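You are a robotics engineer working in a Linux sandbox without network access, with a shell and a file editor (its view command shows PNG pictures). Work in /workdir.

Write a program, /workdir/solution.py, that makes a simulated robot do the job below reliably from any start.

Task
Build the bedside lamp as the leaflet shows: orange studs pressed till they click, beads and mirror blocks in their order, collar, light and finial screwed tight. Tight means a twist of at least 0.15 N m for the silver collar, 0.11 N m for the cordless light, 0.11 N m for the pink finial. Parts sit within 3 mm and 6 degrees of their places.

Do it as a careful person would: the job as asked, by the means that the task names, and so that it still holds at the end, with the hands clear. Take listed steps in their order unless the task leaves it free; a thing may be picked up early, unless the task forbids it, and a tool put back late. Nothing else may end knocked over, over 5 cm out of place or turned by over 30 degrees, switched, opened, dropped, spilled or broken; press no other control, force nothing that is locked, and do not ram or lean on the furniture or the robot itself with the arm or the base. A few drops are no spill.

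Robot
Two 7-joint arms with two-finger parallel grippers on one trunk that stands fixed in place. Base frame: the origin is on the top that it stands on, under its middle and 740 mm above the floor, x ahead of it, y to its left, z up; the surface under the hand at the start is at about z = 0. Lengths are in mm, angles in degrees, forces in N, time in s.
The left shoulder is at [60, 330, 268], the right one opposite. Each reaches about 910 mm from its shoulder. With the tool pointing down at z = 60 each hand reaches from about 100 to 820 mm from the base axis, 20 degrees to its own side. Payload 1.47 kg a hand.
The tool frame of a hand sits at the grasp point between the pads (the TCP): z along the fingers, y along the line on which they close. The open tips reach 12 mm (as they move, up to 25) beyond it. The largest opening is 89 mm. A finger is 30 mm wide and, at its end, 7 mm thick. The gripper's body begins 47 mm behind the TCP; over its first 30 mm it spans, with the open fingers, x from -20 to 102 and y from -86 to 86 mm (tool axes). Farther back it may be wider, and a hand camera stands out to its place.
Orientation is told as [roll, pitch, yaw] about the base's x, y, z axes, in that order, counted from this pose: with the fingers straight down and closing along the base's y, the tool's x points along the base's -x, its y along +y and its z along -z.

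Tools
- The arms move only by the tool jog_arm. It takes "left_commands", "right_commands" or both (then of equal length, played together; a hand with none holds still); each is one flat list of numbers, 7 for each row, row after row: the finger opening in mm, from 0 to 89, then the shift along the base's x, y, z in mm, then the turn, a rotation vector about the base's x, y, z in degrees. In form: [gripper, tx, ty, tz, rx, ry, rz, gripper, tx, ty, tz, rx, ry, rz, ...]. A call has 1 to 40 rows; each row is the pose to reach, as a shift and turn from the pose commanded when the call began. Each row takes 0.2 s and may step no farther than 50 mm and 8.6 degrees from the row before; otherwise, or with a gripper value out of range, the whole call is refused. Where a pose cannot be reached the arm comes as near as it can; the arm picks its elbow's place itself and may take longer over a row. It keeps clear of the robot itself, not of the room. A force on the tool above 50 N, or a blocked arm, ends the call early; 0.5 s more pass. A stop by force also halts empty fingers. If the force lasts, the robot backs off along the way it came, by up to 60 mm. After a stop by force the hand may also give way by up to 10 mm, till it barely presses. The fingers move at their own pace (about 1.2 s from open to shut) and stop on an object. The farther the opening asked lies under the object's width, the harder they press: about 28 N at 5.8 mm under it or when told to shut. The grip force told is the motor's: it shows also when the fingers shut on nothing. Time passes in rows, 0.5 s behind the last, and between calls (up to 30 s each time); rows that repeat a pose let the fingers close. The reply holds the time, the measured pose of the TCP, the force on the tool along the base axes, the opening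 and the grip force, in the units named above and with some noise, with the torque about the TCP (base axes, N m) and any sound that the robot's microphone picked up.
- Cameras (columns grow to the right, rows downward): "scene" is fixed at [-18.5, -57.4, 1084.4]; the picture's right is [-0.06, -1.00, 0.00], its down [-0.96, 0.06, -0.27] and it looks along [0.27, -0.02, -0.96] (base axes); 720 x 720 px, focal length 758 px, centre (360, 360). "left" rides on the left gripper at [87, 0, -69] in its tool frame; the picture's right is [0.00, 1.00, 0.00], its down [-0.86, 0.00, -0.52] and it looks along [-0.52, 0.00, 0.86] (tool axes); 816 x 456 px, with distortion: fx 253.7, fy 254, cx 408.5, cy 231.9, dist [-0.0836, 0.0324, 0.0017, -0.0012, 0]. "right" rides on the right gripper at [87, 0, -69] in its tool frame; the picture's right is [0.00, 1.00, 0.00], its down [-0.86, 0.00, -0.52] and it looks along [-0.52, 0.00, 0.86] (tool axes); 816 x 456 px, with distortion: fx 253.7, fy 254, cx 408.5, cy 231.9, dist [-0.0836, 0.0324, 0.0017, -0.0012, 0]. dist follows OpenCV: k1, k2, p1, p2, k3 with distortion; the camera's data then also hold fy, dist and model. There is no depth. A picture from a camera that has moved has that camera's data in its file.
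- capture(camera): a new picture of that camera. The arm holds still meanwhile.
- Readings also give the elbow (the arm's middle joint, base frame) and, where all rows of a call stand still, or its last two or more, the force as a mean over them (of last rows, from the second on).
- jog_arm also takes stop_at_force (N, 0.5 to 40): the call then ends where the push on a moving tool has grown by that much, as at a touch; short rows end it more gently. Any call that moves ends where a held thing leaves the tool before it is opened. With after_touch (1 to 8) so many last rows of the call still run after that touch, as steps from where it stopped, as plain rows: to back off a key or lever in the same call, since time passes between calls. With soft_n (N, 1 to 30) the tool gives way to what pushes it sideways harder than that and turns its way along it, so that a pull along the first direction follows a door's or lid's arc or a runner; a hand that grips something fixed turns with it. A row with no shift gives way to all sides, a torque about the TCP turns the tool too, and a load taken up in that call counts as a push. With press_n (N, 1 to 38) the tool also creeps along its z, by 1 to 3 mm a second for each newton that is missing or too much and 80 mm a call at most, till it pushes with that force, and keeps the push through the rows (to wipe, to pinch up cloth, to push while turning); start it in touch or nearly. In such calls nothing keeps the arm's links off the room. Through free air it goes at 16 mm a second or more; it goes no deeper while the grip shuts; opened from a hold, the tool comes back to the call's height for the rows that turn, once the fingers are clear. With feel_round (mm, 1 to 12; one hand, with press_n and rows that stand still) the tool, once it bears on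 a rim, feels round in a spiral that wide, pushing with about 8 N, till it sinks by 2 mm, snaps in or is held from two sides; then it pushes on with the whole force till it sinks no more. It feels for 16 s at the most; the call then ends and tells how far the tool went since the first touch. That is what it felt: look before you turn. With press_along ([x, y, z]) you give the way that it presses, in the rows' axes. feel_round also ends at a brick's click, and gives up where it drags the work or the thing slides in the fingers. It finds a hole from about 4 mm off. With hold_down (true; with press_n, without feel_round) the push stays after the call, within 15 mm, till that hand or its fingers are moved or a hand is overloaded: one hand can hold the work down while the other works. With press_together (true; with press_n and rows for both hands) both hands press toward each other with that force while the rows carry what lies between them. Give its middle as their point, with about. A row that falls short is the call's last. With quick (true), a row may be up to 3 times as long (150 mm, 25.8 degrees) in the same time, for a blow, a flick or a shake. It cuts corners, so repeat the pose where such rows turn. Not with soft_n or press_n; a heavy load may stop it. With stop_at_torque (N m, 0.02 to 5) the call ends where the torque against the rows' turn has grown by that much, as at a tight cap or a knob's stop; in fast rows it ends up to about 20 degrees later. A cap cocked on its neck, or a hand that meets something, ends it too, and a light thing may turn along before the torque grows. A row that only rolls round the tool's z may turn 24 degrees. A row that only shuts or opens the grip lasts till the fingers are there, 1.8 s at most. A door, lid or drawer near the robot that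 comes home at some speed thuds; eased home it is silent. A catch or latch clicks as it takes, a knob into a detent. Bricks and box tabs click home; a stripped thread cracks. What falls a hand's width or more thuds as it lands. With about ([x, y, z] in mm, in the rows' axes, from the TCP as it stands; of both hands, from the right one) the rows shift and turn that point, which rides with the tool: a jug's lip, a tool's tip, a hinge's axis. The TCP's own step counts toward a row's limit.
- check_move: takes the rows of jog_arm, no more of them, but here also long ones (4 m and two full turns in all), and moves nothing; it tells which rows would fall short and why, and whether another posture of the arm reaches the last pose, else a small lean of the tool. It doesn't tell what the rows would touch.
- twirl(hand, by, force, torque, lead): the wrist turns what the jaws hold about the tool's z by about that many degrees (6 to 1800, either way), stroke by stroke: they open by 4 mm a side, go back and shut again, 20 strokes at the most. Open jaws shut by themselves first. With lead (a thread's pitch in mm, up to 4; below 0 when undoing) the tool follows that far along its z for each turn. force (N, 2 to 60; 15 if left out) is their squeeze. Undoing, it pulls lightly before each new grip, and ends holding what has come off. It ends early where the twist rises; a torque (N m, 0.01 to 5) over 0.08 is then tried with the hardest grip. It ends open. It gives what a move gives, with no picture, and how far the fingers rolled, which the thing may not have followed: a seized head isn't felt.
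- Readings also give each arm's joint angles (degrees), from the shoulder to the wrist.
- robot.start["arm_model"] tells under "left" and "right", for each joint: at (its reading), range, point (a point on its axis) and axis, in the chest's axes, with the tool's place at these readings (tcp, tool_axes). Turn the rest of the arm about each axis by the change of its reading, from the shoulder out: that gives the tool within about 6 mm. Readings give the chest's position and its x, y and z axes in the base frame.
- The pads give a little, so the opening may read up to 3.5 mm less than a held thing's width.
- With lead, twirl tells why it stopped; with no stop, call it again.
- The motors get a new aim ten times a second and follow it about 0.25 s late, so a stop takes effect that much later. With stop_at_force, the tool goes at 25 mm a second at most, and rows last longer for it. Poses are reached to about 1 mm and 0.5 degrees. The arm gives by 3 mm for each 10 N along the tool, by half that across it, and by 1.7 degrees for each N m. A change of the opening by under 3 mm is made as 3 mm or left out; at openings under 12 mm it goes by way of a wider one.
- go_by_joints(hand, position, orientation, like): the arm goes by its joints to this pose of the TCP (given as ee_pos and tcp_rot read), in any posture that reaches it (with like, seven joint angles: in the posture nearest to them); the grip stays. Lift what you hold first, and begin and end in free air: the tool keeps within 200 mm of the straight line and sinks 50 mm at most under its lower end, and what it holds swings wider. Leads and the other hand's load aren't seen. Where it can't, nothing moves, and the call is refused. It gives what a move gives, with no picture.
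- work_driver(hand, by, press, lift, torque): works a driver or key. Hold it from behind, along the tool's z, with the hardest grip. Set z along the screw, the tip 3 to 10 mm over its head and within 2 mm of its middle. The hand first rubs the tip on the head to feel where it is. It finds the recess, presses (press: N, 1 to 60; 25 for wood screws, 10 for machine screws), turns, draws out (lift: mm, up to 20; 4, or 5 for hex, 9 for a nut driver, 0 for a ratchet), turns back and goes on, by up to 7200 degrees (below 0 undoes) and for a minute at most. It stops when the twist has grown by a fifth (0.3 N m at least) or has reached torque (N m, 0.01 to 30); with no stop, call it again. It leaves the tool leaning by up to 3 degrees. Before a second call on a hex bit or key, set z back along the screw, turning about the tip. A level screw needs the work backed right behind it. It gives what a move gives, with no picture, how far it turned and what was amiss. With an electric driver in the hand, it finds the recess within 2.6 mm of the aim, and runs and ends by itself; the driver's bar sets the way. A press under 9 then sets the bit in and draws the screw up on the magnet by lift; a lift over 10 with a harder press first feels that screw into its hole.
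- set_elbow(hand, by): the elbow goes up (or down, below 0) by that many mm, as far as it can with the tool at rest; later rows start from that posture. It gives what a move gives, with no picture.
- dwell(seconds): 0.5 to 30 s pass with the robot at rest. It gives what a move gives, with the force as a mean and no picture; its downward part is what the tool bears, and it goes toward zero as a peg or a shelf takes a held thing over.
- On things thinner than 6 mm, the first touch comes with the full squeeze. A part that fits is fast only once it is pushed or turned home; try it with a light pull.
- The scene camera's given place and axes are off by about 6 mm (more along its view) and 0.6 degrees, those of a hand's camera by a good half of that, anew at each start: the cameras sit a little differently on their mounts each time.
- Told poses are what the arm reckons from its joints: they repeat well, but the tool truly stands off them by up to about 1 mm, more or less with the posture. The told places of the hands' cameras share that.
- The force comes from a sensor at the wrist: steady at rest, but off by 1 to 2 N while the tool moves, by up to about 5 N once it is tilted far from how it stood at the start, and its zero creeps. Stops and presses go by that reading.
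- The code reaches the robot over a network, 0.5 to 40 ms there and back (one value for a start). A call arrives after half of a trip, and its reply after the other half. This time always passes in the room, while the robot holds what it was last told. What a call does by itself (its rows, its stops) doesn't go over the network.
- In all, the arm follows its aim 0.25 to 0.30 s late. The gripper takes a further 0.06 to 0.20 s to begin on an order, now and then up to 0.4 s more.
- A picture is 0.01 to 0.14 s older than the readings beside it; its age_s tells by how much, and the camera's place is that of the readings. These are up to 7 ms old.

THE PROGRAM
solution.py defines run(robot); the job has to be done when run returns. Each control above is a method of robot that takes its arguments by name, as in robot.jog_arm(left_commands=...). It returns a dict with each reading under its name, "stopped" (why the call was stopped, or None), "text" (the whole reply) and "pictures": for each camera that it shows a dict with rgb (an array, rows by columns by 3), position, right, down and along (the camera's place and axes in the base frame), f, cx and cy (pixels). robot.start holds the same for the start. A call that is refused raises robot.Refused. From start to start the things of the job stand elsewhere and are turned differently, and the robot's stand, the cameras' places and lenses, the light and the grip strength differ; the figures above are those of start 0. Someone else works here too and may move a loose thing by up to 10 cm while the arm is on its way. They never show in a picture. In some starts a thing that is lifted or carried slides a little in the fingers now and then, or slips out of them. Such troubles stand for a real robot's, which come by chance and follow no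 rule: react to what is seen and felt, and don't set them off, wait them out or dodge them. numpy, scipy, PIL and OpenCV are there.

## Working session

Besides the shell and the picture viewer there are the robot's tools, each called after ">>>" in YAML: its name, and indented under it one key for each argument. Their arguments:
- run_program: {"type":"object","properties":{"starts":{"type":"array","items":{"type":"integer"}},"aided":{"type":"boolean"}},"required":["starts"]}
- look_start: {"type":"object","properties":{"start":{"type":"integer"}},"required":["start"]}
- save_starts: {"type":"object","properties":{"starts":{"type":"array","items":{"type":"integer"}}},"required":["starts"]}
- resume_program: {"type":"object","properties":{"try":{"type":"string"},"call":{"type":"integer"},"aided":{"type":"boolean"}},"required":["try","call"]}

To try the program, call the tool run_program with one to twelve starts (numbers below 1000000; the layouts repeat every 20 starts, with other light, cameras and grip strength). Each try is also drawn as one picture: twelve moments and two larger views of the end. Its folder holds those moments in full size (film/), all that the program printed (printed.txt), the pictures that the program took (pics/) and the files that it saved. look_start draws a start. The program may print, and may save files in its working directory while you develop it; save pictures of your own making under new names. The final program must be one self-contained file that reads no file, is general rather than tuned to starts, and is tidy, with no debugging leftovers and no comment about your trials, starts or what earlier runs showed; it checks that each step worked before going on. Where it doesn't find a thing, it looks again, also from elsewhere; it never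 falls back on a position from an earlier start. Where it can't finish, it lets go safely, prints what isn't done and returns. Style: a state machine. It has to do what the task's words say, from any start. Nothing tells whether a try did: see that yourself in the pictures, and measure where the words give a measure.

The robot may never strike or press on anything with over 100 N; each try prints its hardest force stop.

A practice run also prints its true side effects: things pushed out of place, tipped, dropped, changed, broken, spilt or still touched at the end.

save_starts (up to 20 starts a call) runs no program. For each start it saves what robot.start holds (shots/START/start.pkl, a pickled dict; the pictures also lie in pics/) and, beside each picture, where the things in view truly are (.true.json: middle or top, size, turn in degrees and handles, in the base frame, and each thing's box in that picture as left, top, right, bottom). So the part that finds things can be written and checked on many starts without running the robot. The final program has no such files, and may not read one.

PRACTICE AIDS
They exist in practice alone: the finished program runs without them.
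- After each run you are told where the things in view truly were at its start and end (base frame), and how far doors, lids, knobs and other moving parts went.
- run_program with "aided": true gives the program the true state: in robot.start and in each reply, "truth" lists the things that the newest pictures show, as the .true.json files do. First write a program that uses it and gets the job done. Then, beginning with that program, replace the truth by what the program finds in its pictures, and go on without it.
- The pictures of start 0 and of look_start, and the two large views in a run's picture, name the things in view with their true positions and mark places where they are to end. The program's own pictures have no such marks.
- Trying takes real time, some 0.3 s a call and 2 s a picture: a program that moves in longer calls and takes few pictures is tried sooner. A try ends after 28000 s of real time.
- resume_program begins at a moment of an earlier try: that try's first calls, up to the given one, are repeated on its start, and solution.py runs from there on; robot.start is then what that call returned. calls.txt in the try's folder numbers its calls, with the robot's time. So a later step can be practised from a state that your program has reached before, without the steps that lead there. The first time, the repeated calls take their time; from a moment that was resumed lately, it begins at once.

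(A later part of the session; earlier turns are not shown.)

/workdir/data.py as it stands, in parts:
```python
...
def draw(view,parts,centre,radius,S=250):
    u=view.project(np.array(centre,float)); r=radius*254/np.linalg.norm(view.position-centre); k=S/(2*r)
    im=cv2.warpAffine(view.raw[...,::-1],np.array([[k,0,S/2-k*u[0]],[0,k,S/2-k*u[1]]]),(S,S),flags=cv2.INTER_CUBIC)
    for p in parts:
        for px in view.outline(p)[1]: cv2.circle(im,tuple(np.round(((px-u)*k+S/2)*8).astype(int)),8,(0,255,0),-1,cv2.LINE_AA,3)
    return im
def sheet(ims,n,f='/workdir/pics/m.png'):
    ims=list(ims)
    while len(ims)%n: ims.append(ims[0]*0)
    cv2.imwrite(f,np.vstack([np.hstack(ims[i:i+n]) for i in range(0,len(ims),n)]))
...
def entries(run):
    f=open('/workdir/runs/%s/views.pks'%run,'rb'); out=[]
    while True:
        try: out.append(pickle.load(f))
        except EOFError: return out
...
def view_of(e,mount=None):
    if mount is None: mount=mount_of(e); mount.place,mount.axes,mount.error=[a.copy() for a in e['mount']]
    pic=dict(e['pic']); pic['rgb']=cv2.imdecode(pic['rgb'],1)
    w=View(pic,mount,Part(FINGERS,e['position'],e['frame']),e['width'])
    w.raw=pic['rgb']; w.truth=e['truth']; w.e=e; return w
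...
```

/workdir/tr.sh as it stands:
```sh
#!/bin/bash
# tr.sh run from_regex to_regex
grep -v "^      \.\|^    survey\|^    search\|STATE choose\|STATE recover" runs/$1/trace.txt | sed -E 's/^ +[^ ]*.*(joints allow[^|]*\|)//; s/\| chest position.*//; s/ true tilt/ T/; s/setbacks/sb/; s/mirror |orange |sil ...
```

```bash
cd /workdir && export OMP_NUM_THREADS=1 OPENBLAS_NUM_THREADS=1; ./tr.sh 019_start63 185 | awk '/DROP mirror|DROP block/{p=1} p' | grep -v "^STATE examine\|^STATE let_go" | head -40; cat > dev/t1.py <<'EOF'
import sys; sys.path.insert(0,'/workdir')
from data import *
E=entries('019_start63')
ims=[]
for n,e in enumerate(E):
    T=[t for t in e['truth'] if t['name']=='mirror block' and t['centre'][0]>520]
    if T and len(ims)<8:
        v=view_of(e); c=np.array(T[0]['centre'],float)
        if np.linalg.norm(v.position-c)<260:
            print(n,e['tag'],T[0]['centre'],T[0]['tilt'],T[0]['yaw'],T[0]['foot_top_z'],v.position.round()); ims.append(draw(v,[],c,70,330))
sheet(ims,4)
EOF
python3 dev/t1.py; grep mounts runs/019_start63/trace.txt
```

```text
DROP block [392.9  16.2 234.2] [0. 0. 0.]
SETBACK the block slipped out of the fingers
STATE check 7 sb 1 t 1976 613
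    lamp #80 [392.2  15.4  10. ] tilt 0 yaw 11 score 0.56 [ 0.1 -0.6  0. ] 1 err [0.2 0.4 0.5] T 0 yaw 11.0 [10.0, 177.0]
    check #80 block [392.2  15.4  85. ] tilt 0 yaw 14 score 0.19 high -1.0 askew 3.5 err [-0.8 -0.6 40. ] T 0 yaw 11.0 [45.0, 73.0]
    check #81 block [392.2  15.4  84.4] tilt 0 yaw 12 score 0.15 high -1.6 askew 1.3 err [-0.8 -0.6 39.4] T 0 yaw 11.0 [45.0, 73.0]
    check #82 block [392.2  15.4  87.7] tilt 0 yaw 20 score 0.13 high 1.7 askew 9.2 err [-0.8 -0.6 42.7] T 0 yaw 11.0 [45.0, 73.0]
SETBACK the block does not show in its place
STATE search 7 sb 2 t 2007 625
STATE check 7 sb 2 t 2047 640
    lamp #86 [392.5  15.6  10. ] tilt 0 yaw 10 score 0.59 [0.3 0.2 0. ] 1 err [0.5 0.6 0.5] T 0 yaw 11.0 [10.0, 177.0]
    check #86 block [392.5  15.6  88. ] tilt 0 yaw 21 score 0.17 high 2.0 askew 10.9 err [-0.5 -0.4 43. ] T 0 yaw 11.0 [45.0, 73.0]
    check #87 block [392.5  15.6  90.5] tilt 0 yaw 18 score 0.12 high 4.5 askew 7.9 err [-0.5 -0.4 45.5] T 0 yaw 11.0 [45.0, 73.0]
    check #88 block [392.5  15.6  87.4] tilt 0 yaw 22 score 0.13 high 1.4 askew 12.1 err [-0.5 -0.4 42.4] T 0 yaw 11.0 [45.0, 73.0]
STATE take_hold 7 sb 2 t 2093 661
SETBACK the block is not on the lamp
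    examine #90 block [406.9 354.1  10. ] tilt 0 yaw 21 score 0.63 [(0, 238), (0, 235), (0, 235), (90, 136), (90, 136)] err [-0.1  0.1  0. ] T 0 yaw -69.0 [10.0, 38.0]
STATE pick 7 sb 3 t 2163 691
   grip [0.  0.  7.3] [ 0.  0. -1.] opening 41.9 cost 2.1
    hover #91 block [406.8 353.9  10. ] tilt 0 yaw 21 score 0.64 [-0.2 -0.3  0. ] err [-0.2 -0.1  0. ] T 0 yaw -69.0 [10.0, 38.0]
    in hand #92 block score 0.64 -> 0.63 seen [-0.9 -0. ] true [ 0.4 -0.2 -0. ] tilt (0, 0)
STATE carry 7 sb 3 t 2192 702
    in hand #93 block score 0.63 -> 0.73 seen [-0.1 -0.1] true [ 1.6 -0.1  0.3] tilt (0, 0)
    lamp #93 [392.   15.6  10. ] tilt 0 yaw 10 score 0.60 [-0.5 -0.   0. ] 1 err [-0.   0.6  0.5] T 0 yaw 11.0 [10.0, 177.0]
STATE slide_on 7 sb 3 t 2206 706
    left 17.0 lowest 18.8
STATE check 7 sb 3 t 2275 718
    lamp #94 [392.2  15.4  10. ] tilt 0 yaw 10 score 0.56 [ 0.2 -0.2  0. ] 1 err [0.2 0.4 0.5] T 0 yaw 11.0 [10.0, 177.0]
    check #94 block [392.2  15.4  85.6] tilt 0 yaw 11 score 0.65 high -0.4 askew 0.7 err [-0.8  0.4 -0.4] T 0 yaw -169.0 [86.0, 114.0]
    examine #96 blue bead [217.9 112.2  10. ] tilt 0 yaw 0 score 0.74 [(0, 172), (90, -7), (90, -7), (90, -11)] err [-0.1  0.2 -0.5] T 0 yaw 67.0 [10.0, 23.0]
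STATE pick 8 sb 0 t 2303 729
   grip [ 0.   0.  20.1] [ 0.  0. -1.] opening 45.5 cost 1.6
    hover #97 blue bead [218.1 111.4  10. ] tilt 0 yaw 0 score 0.71 [ 0.2 -0.8  0. ] err [ 0.1 -0.6 -0.5] T 0 yaw 67.0 [10.0, 23.0]
    in hand #98 blue bead score 0.71 -> 0.60 seen [-0.2 -0.2] true [ 0.3 -0.7 -0.5] tilt (0, 0)
STATE carry 8 sb 0 t 2347 750
    in hand #99 blue bead score 0.60 -> 0.71 seen [-0.3  0. ] true [-0.  -0.8  0.2] tilt (0, 0)
    lamp #99 [392.3  15.4  10. ] tilt 0 yaw 10 score 0.53 [0. 0. 0.] 1 err [0.3 0.4 0.5] T 0 yaw 11.0 [10.0, 177.0]
STATE slide_on 8 sb 0 t 2358 753
    left -0.5 lowest 0.0
STATE check 8 sb 0 t 2422 765
81 look_from [535.0, 36.0, 40.0] 60 58.0 [16.0, 64.0] [555.  72. 172.]
87 look_from [535.0, 36.0, 40.0] 60 58.0 [16.0, 64.0] [555.  73. 172.]
96 look_from [535.0, 36.0, 40.0] 60 58.0 [16.0, 64.0] [354. 158. 147.]
232 look_from [535.0, 36.0, 40.0] 60 58.0 [16.0, 64.0] [ 478. -137.  215.]
238 look_from [535.0, 36.0, 40.0] 60 58.0 [16.0, 64.0] [454. 170. 153.]
mounts [ 3.3 -2.7 -3.8  0.1  0.4  0. ] [ 1.5 -3.1 -4.2  0.2  0.2 -0.1] mat [ 191. -438.  -10.] [513. 428.  10.] missing []
```

View /workdir/pics/m.png

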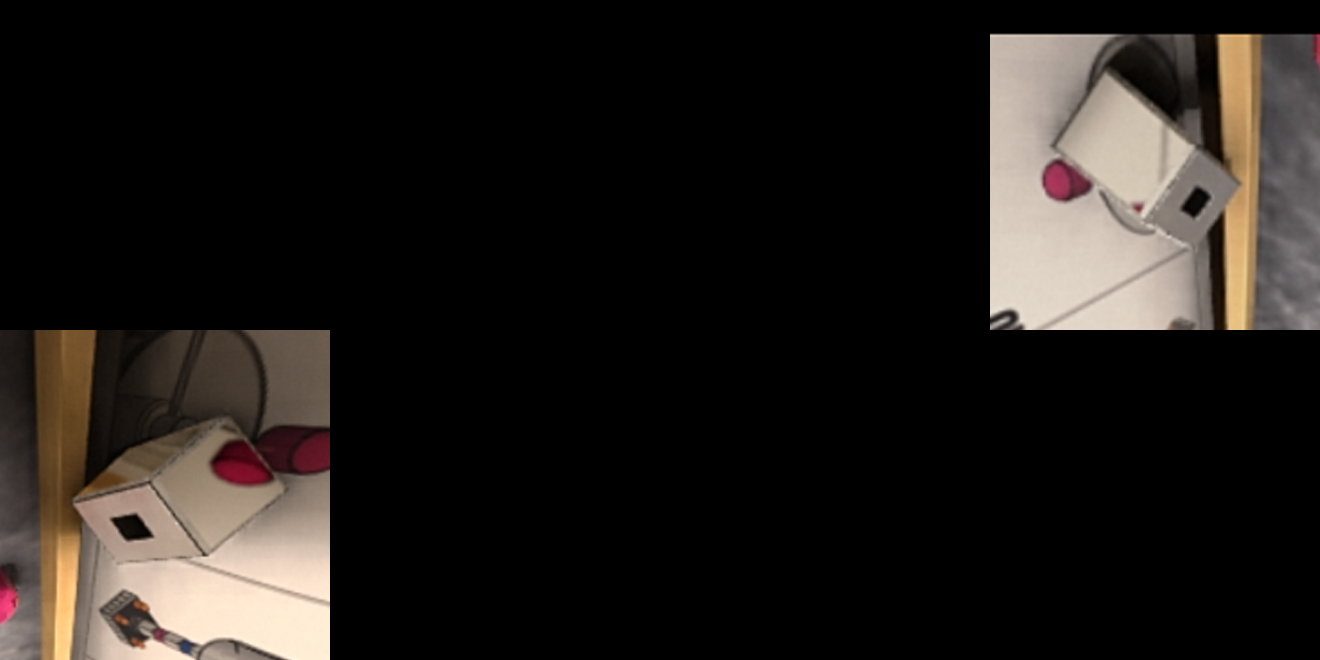

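```bash
cd /workdir && ./tr.sh 019_start64 200 | awk '/DROP light/{p=1} /STATE pick 13/{p=0} p' | grep -v "^STATE examine\|^STATE let_go\|lamp #" | head -60
```

```text
DROP light [ 278.  -110.2  277.6] [0. 0. 0.]
SETBACK the light slipped out of the fingers
STATE check 12 sb 1 t 4262 1267
    check #149 light [ 277.9 -103.5  184.5] tilt 0 yaw 78 score 0.20 high -0.1 askew 0.1 err [  0.9   5.5 -39. ] T 1 yaw -80.0 [223.0, 297.0]
    check #150 light [ 277.9 -103.5  183.9] tilt 0 yaw 78 score 0.23 high -0.7 askew 0.4 err [  0.9   5.5 -39.6] T 1 yaw -80.0 [223.0, 297.0]
    check #151 light [ 277.9 -103.5  184.1] tilt 0 yaw 78 score 0.19 high -0.5 askew 0.4 err [  0.9   5.5 -39.4] T 1 yaw -80.0 [223.0, 297.0]
SETBACK the light does not show in its place
STATE search 12 sb 2 t 4317 1280
    found #154 light [ 329.5 -121.1   52.9] tilt 90 yaw -4 score 0.27 err [  64.1 -737.7 -324.1] T 1 yaw 34.0 [340.0, 414.0]
    examine #156 light [302.8 -82.   30.9] tilt 90 yaw 75 score 0.30 [(90, 40), (90, 13), (0, -17), (0, -26), (90, -30)] err [  64.7 -746.8 -346.1] T 1 yaw 34.0 [340.0, 414.0]
SETBACK the light is not where it was
STATE check 12 sb 3 t 4437 1316
    check #157 light [ 277.  -106.2  189.3] tilt 0 yaw 78 score 0.20 high 4.7 askew 0.2 err [  46.  -735.2 -151.2] T 1 yaw 35.0 [340.0, 414.0]
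    check #158 light [ 277.  -106.2  188.5] tilt 0 yaw 78 score 0.19 high 3.9 askew 0.2 err [  46.  -735.2 -152. ] T 1 yaw 35.0 [340.0, 414.0]
    check #159 light [ 277.  -106.2  183.8] tilt 0 yaw 78 score 0.16 high -0.8 askew 0.3 err [  47.  -735.2 -156.7] T 1 yaw 35.0 [340.0, 414.0]
STATE take_hold 12 sb 3 t 4487 1332
SETBACK the light is not on the lamp
STATE search 12 sb 4 t 4517 1344
    found #162 light [ 298.8 -131.2   30.9] tilt 90 yaw -101 score 0.33 err [  76.1 -724.4 -346.1] T 1 yaw 35.0 [340.0, 414.0]
    examine #164 light [ 295.2 -143.8   30.9] tilt 90 yaw -101 score 0.29 [(90, 33), (90, -11), (90, -13), (0, -50), (0, -54)] err [  72.4 -737.  -346.1] T 1 yaw 35.0 [340.0, 414.0]
SETBACK the light is not where it was
STATE search 12 sb 5 t 4603 1372
    found #167 light [ 234.7 -147.    30.9] tilt 90 yaw -162 score 0.30 err [  38.8 -763.1 -346.1] T 1 yaw 35.0 [340.0, 414.0]
    examine #169 light [ 259.4 -161.6   30.9] tilt 90 yaw -100 score 0.26 [(90, 7), (90, -1), (90, -3), (0, -13), (0, -58)] err [  36.  -754.7 -346.1] T 1 yaw 35.0 [340.0, 414.0]
SETBACK the light is not where it was
STATE search 12 sb 6 t 4713 1404
    found #172 light [ 273.6 -108.7   52.9] tilt 90 yaw 62 score 0.29 err [  15.6 -761.1 -324.1] T 1 yaw 35.0 [340.0, 414.0]
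    examine #174 light [ 264.8 -137.7   10. ] tilt 0 yaw 0 score 0.26 [(0, 10), (90, 4), (90, -6), (90, -12), (0, -45)] err [  34.8 -766.7 -330.5] T 1 yaw 35.0 [340.0, 414.0]
SETBACK the light is not where it was
STATE search 12 sb 7 t 4836 1437
STATE search 12 sb 7 t 4884 1450
    found #195 light [142.5 381.4  20.9] tilt 90 yaw -94 score 0.47 err [0.4 0.8 1.9] T 90 yaw -6.0 [-8.0, 47.0]
    examine #197 light [141.3 380.3  20.9] tilt 90 yaw -96 score 0.44 [(90, 158), (90, 46), (90, -21), (0, -110)] err [-0.1 -0.4  1.9] T 90 yaw -6.0 [-8.0, 47.0]
STATE pick 12 sb 7 t 5154 1553
   grip [ 5.  -0.   8.9] [ 0.8 -0.  -0.6] opening 53.5 cost 13.8
    hover #198 light [141.8 380.6  20.9] tilt 90 yaw -96 score 0.38 [0.5 0.3 0. ] err [ 0.4 -0.1  1.9] T 90 yaw -6.0 [-8.0, 47.0]
STATE set_down 12 sb 7 t 5194 1566
    in hand #199 light score 0.38 -> 0.46 seen [ 1.6 -0.7] true [ 0.8 -0.3  1.3] tilt (0, 0)
   set down [361.  88.  37.] tilt 0
    examine #201 light [362.3  88.2  10. ] tilt 0 yaw 0 score 0.60 [(0, 340), (90, -35), (90, -47), (90, -51)] err [ 0.3  0.2 -0.5] T 0 yaw -37.0 [10.0, 83.0]
STATE pick 12 sb 7 t 5289 1600
   grip [ 0.   0.  13.9] [ 0.  0. -1.] opening 53.5 cost 1.4
    hover #202 light [362.2  88.   10. ] tilt 0 yaw 0 score 0.51 [-0.  -0.2  0. ] err [ 0.2 -0.  -0.5] T 0 yaw -37.0 [10.0, 83.0]
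    in hand #203 light score 0.51 -> 0.38 seen [-0.7 -0.2] true [-0.1  0.6 -0.5] tilt (0, 0)
STATE carry 12 sb 7 t 5328 1614
    in hand #204 light score 0.38 -> 0.32 seen [-0.1  0.5] true [-0.3  0.1 -1.1] tilt (0, 0)
STATE start_thread 12 sb 7 t 5340 1617
    left 3.3
STATE screw 12 sb 7 t 5351 1620
    rolled 720.0 6
    rolled 343.0 5
STATE check 12 sb 7 t 5795 1721
    check #205 light [ 276.9 -104.5  183.9] tilt 0 yaw 78 score 0.55 high -0.7 askew -0.4 err [-0.1  0.5 -0.6] T 0 yaw -78.0 [185.0, 258.0]
    examine #207 lamp shade [ 368.6 -431.    10. ] tilt 0 yaw 69 score 0.77 [(0, 1097), (0, 842), (0, 833)] err [-0.4  1.  -0. ] T 0 yaw -140.0 [10.0, 92.0]
```

```bash
cd /workdir && ./tr.sh 019_start62 200 | awk '/DROP collar/{p=1} /STATE pick 12/{p=0} p' | grep -v "^STATE examine\|^STATE let_go\|lamp #" | head -60; grep -h SETBACK runs/019_*/trace.txt | sort | uniq -c | sort -rn
```

```text
DROP collar [396.3 -29.  234.9] [0. 0. 0.]
SETBACK the collar slipped out of the fingers
STATE check 11 sb 2 t 4020 1274
    check #169 collar [393.2 -29.3 168.7] tilt 0 yaw 59 score 0.15 high 0.7 askew -0.2 err [ -70.8 -273.3  157.7] T 90 yaw -15.0 [4.0, 42.0]
    check #170 collar [393.2 -29.3 168.5] tilt 0 yaw 59 score 0.12 high 0.5 askew -0.2 err [ -70.8 -273.3  157.5] T 90 yaw -15.0 [4.0, 42.0]
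    check #171 collar [393.2 -29.3 167.5] tilt 0 yaw 58 score 0.15 high -0.5 askew -0.6 err [ -70.8 -273.3  156.5] T 90 yaw -15.0 [4.0, 42.0]
SETBACK the collar does not show in its place
STATE search 11 sb 3 t 4051 1285
    found #174 collar [406.  -59.4  24.3] tilt 90 yaw -68 score 0.39 err [ -47.8 -309.8    1.3] T 90 yaw -15.0 [4.0, 42.0]
    examine #176 collar [408.2 -72.6  18.1] tilt 31 yaw -122 score 0.30 [(32, 19), (0, 3), (25, 1), (145, 1), (26, -3)] err [ -59.  -322.1    5.3] T 90 yaw -15.0 [4.0, 42.0]
SETBACK the collar is not where it was
STATE check 11 sb 4 t 4132 1319
    check #177 collar [394.1 -29.4 172.9] tilt 0 yaw 59 score 0.17 high 4.9 askew 0.3 err [ -69.9 -273.4  161.9] T 90 yaw -15.0 [4.0, 42.0]
    check #178 collar [394.1 -29.4 173.4] tilt 0 yaw 59 score 0.17 high 5.4 askew 0.2 err [ -69.9 -273.4  162.4] T 90 yaw -15.0 [4.0, 42.0]
    check #179 collar [394.1 -29.4 173.4] tilt 0 yaw 59 score 0.16 high 5.4 askew 0.3 err [ -69.9 -273.4  162.4] T 90 yaw -15.0 [4.0, 42.0]
STATE take_hold 11 sb 4 t 4161 1333
SETBACK the collar is not on the lamp
STATE search 11 sb 5 t 4208 1349
    found #182 collar [507.6  94.8   6.7] tilt 37 yaw -40 score 0.28 err [  49.6 -153.5   -6.8] T 90 yaw -15.0 [4.0, 42.0]
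    examine #184 collar [525.2  84.6  21. ] tilt 133 yaw 0 score 0.41 [(134, 51), (31, 12), (31, 7), (144, -8), (145, -9)] err [  52.6 -159.6  -10.3] T 90 yaw -15.0 [4.0, 42.0]
STATE pick 11 sb 5 t 4309 1388
    examine #186 pink finial [495.3  62.6  10. ] tilt 0 yaw 0 score 0.49 [(0, 49), (90, 30), (180, 7), (90, 6), (90, -1)] err [0.3 0.6 0. ] T 0 yaw -159.0 [10.0, 32.0]
STATE pick 11 sb 5 t 4351 1403
   grip [-9.   0.  19.9] [ 0.  0. -1.] opening 37.0 cost 13.0
    hover #187 pink finial [495.6  62.5  10. ] tilt 0 yaw 0 score 0.59 [ 0.3 -0.1  0. ] err [0.6 0.5 0. ] T 0 yaw -159.0 [10.0, 32.0]
STATE set_down 11 sb 5 t 4401 1420
    in hand #188 pink finial score 0.59 -> 0.48 seen [ 0.3 -0.2] true [ 0.7  0.5 -0.1] tilt (0, 0)
   set down [391. 269.  21.] tilt 0
    examine #190 collar [512.3  75.   14.3] tilt 89 yaw 0 score 0.34 [(90, 31), (90, 15), (35, -2), (148, -6), (24, -8)] err [  60.3 -169.    -8.7] T 90 yaw -15.0 [4.0, 42.0]
STATE pick 11 sb 5 t 4478 1444
SETBACK the collar is not where it was
STATE search 11 sb 6 t 4484 1447
    found #193 collar [466.7 254.   24.3] tilt 90 yaw 75 score 0.39 err [ 0.4 -1.8  1.3] T 90 yaw -15.0 [4.0, 42.0]
    examine #195 collar [467.6 254.7  24.3] tilt 90 yaw 74 score 0.41 [(90, 56), (90, 42), (26, 20), (27, 16), (153, 11)] err [ 1.1 -1.   1.3] T 90 yaw -15.0 [4.0, 42.0]
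    examine #196 collar [467.2 254.6  24.3] tilt 90 yaw 73 score 0.37 [(90, 68), (90, 46), (90, 42), (31, 28), (27, 24)] err [ 0.5 -1.1  1.3] T 90 yaw -15.0 [4.0, 42.0]
STATE pick 11 sb 6 t 4576 1487
   grip [ 0.  -0.  17.3] [ 0.9 -0.  -0.3] opening 41.5 cost 11.8
    hover #197 collar [466.7 254.1  24.3] tilt 90 yaw 73 score 0.52 [-0.6 -0.5  0. ] err [-0.  -1.6  1.3] T 90 yaw -15.0 [4.0, 42.0]
STATE set_down 11 sb 6 t 4608 1499
    in hand #198 collar score 0.52 -> 0.31 seen [ 0.2 -0.4] true [-0.8  0.1  1. ] tilt (20, 21)
   set down [418. 151.  18.] tilt 0
    examine #200 collar [420.7 157.7  10. ] tilt 0 yaw 0 score 0.40 [(0, 65), (151, 12), (21, 11), (151, 11), (29, 11)] err [-0.3  0.7  0. ] T 0 yaw 39.0 [10.0, 34.0]
STATE pick 11 sb 6 t 4700 1526
   grip [ 0.   0.  19.8] [ 0.  0. -1.] opening 41.5 cost 1.9
    hover #201 collar [420.6 157.9  10. ] tilt 0 yaw 0 score 0.37 [-0.1  0.2  0. ] err [-0.4  0.9  0. ] T 0 yaw 39.0 [10.0, 34.0]
    in hand #202 collar score 0.37 -> 0.33 seen [-0.3 -0.5] true [-0.9  0.7  0. ] tilt (0, 0)
SETBACK the collar slipped out of the fingers
STATE search 11 sb 7 t 4748 1548
    found #205 collar [364.8 176.   30.9] tilt 151 yaw 158 score 0.48 err [ 0.1 -0.6 -1.7] T 146 yaw 102.0 [1.0, 42.0]
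    examine #207 collar [364.8 176.4  30.9] tilt 151 yaw 119 score 0.52 [(151, 116), (151, 115), (152, 106), (27, 93), (28, 92)] err [-0.7 -0.8 -1.7] T 146 yaw 102.0 [1.0, 42.0]
    examine #208 collar [364.6 176.2  30.5] tilt 148 yaw 136 score 0.45 [(149, 123), (146, 107), (30, 92), (27, 91), (27, 89)] err [ 0.8 -0.4 -1.8] T 146 yaw 102.0 [1.0, 42.0]
    examine #209 collar [364.5 176.2  31.2] tilt 149 yaw 137 score 0.39 [(149, 124), (146, 122), (150, 114), (30, 90), (28, 90)] err [ 0.9 -0.  -1.1] T 146 yaw 102.0 [1.0, 42.0]
STATE pick 11 sb 7 t 4900 1599
   grip [-0.  -0.  19.8] [ 0.7 -0.   0.7] opening 41.5 cost 26.2
    hover #210 collar [364.7 176.8  31.2] tilt 149 yaw 137 score 0.36 [0.2 0.6 0. ] err [ 1.1  0.6 -1.1] T 146 yaw 102.0 [1.0, 42.0]
STATE set_down 11 sb 7 t 4943 1613
    in hand #211 collar score 0.36 -> 0.48 seen [1.2 0.4] true [ 0.7 -0.5  1.6] tilt (88, 89)
   set down [418. 152.  24.] tilt 90
    examine #213 collar [413.4 148.4  24.3] tilt 90 yaw -121 score 0.37 [(90, 45), (90, 29), (90, 21), (23, 12), (27, 9)] err [0.1 0.4 1.3] T 90 yaw 120.0 [4.0, 42.0]
STATE pick 11 sb 7 t 5047 1640
     18 SETBACK the lamp is not where it was
     10 SETBACK the mirror block is not where it was
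     10 SETBACK a mirror block stands far askew
      5 SETBACK the silver collar slipped out of the fingers
      5 SETBACK the cordless light is not where it was
      3 SETBACK the silver collar is not where it was
      3 SETBACK the orange stud slipped out of the fingers
      3 SETBACK the mirror block slipped out of the fingers
      3 SETBACK the lamp shade slipped out of the fingers
      2 SETBACK the pink bead slipped out of the fingers
      2 SETBACK the mirror block has slid in the fingers
      2 SETBACK the mirror block does not show in its place
      2 SETBACK the cordless light does not show in its place
      2 SETBACK the black bead slipped out of the fingers
      1 SETBACK the silver collar is not on the lamp
      1 SETBACK the silver collar does not show in its place
      1 SETBACK the silver collar did not find its thread
      1 SETBACK the pink finial slipped out of the fingers
      1 SETBACK the pink finial may not be tight yet
      1 SETBACK the pink bead does not show in its place
      1 SETBACK the mirror block is nowhere to be seen
      1 SETBACK the mirror block is not on the lamp
      1 SETBACK the cordless light slipped out of the fingers
      1 SETBACK the cordless light is not on the lamp
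      1 SETBACK the blue bead slipped out of the fingers
      1 SETBACK the black bead is not where it was
```

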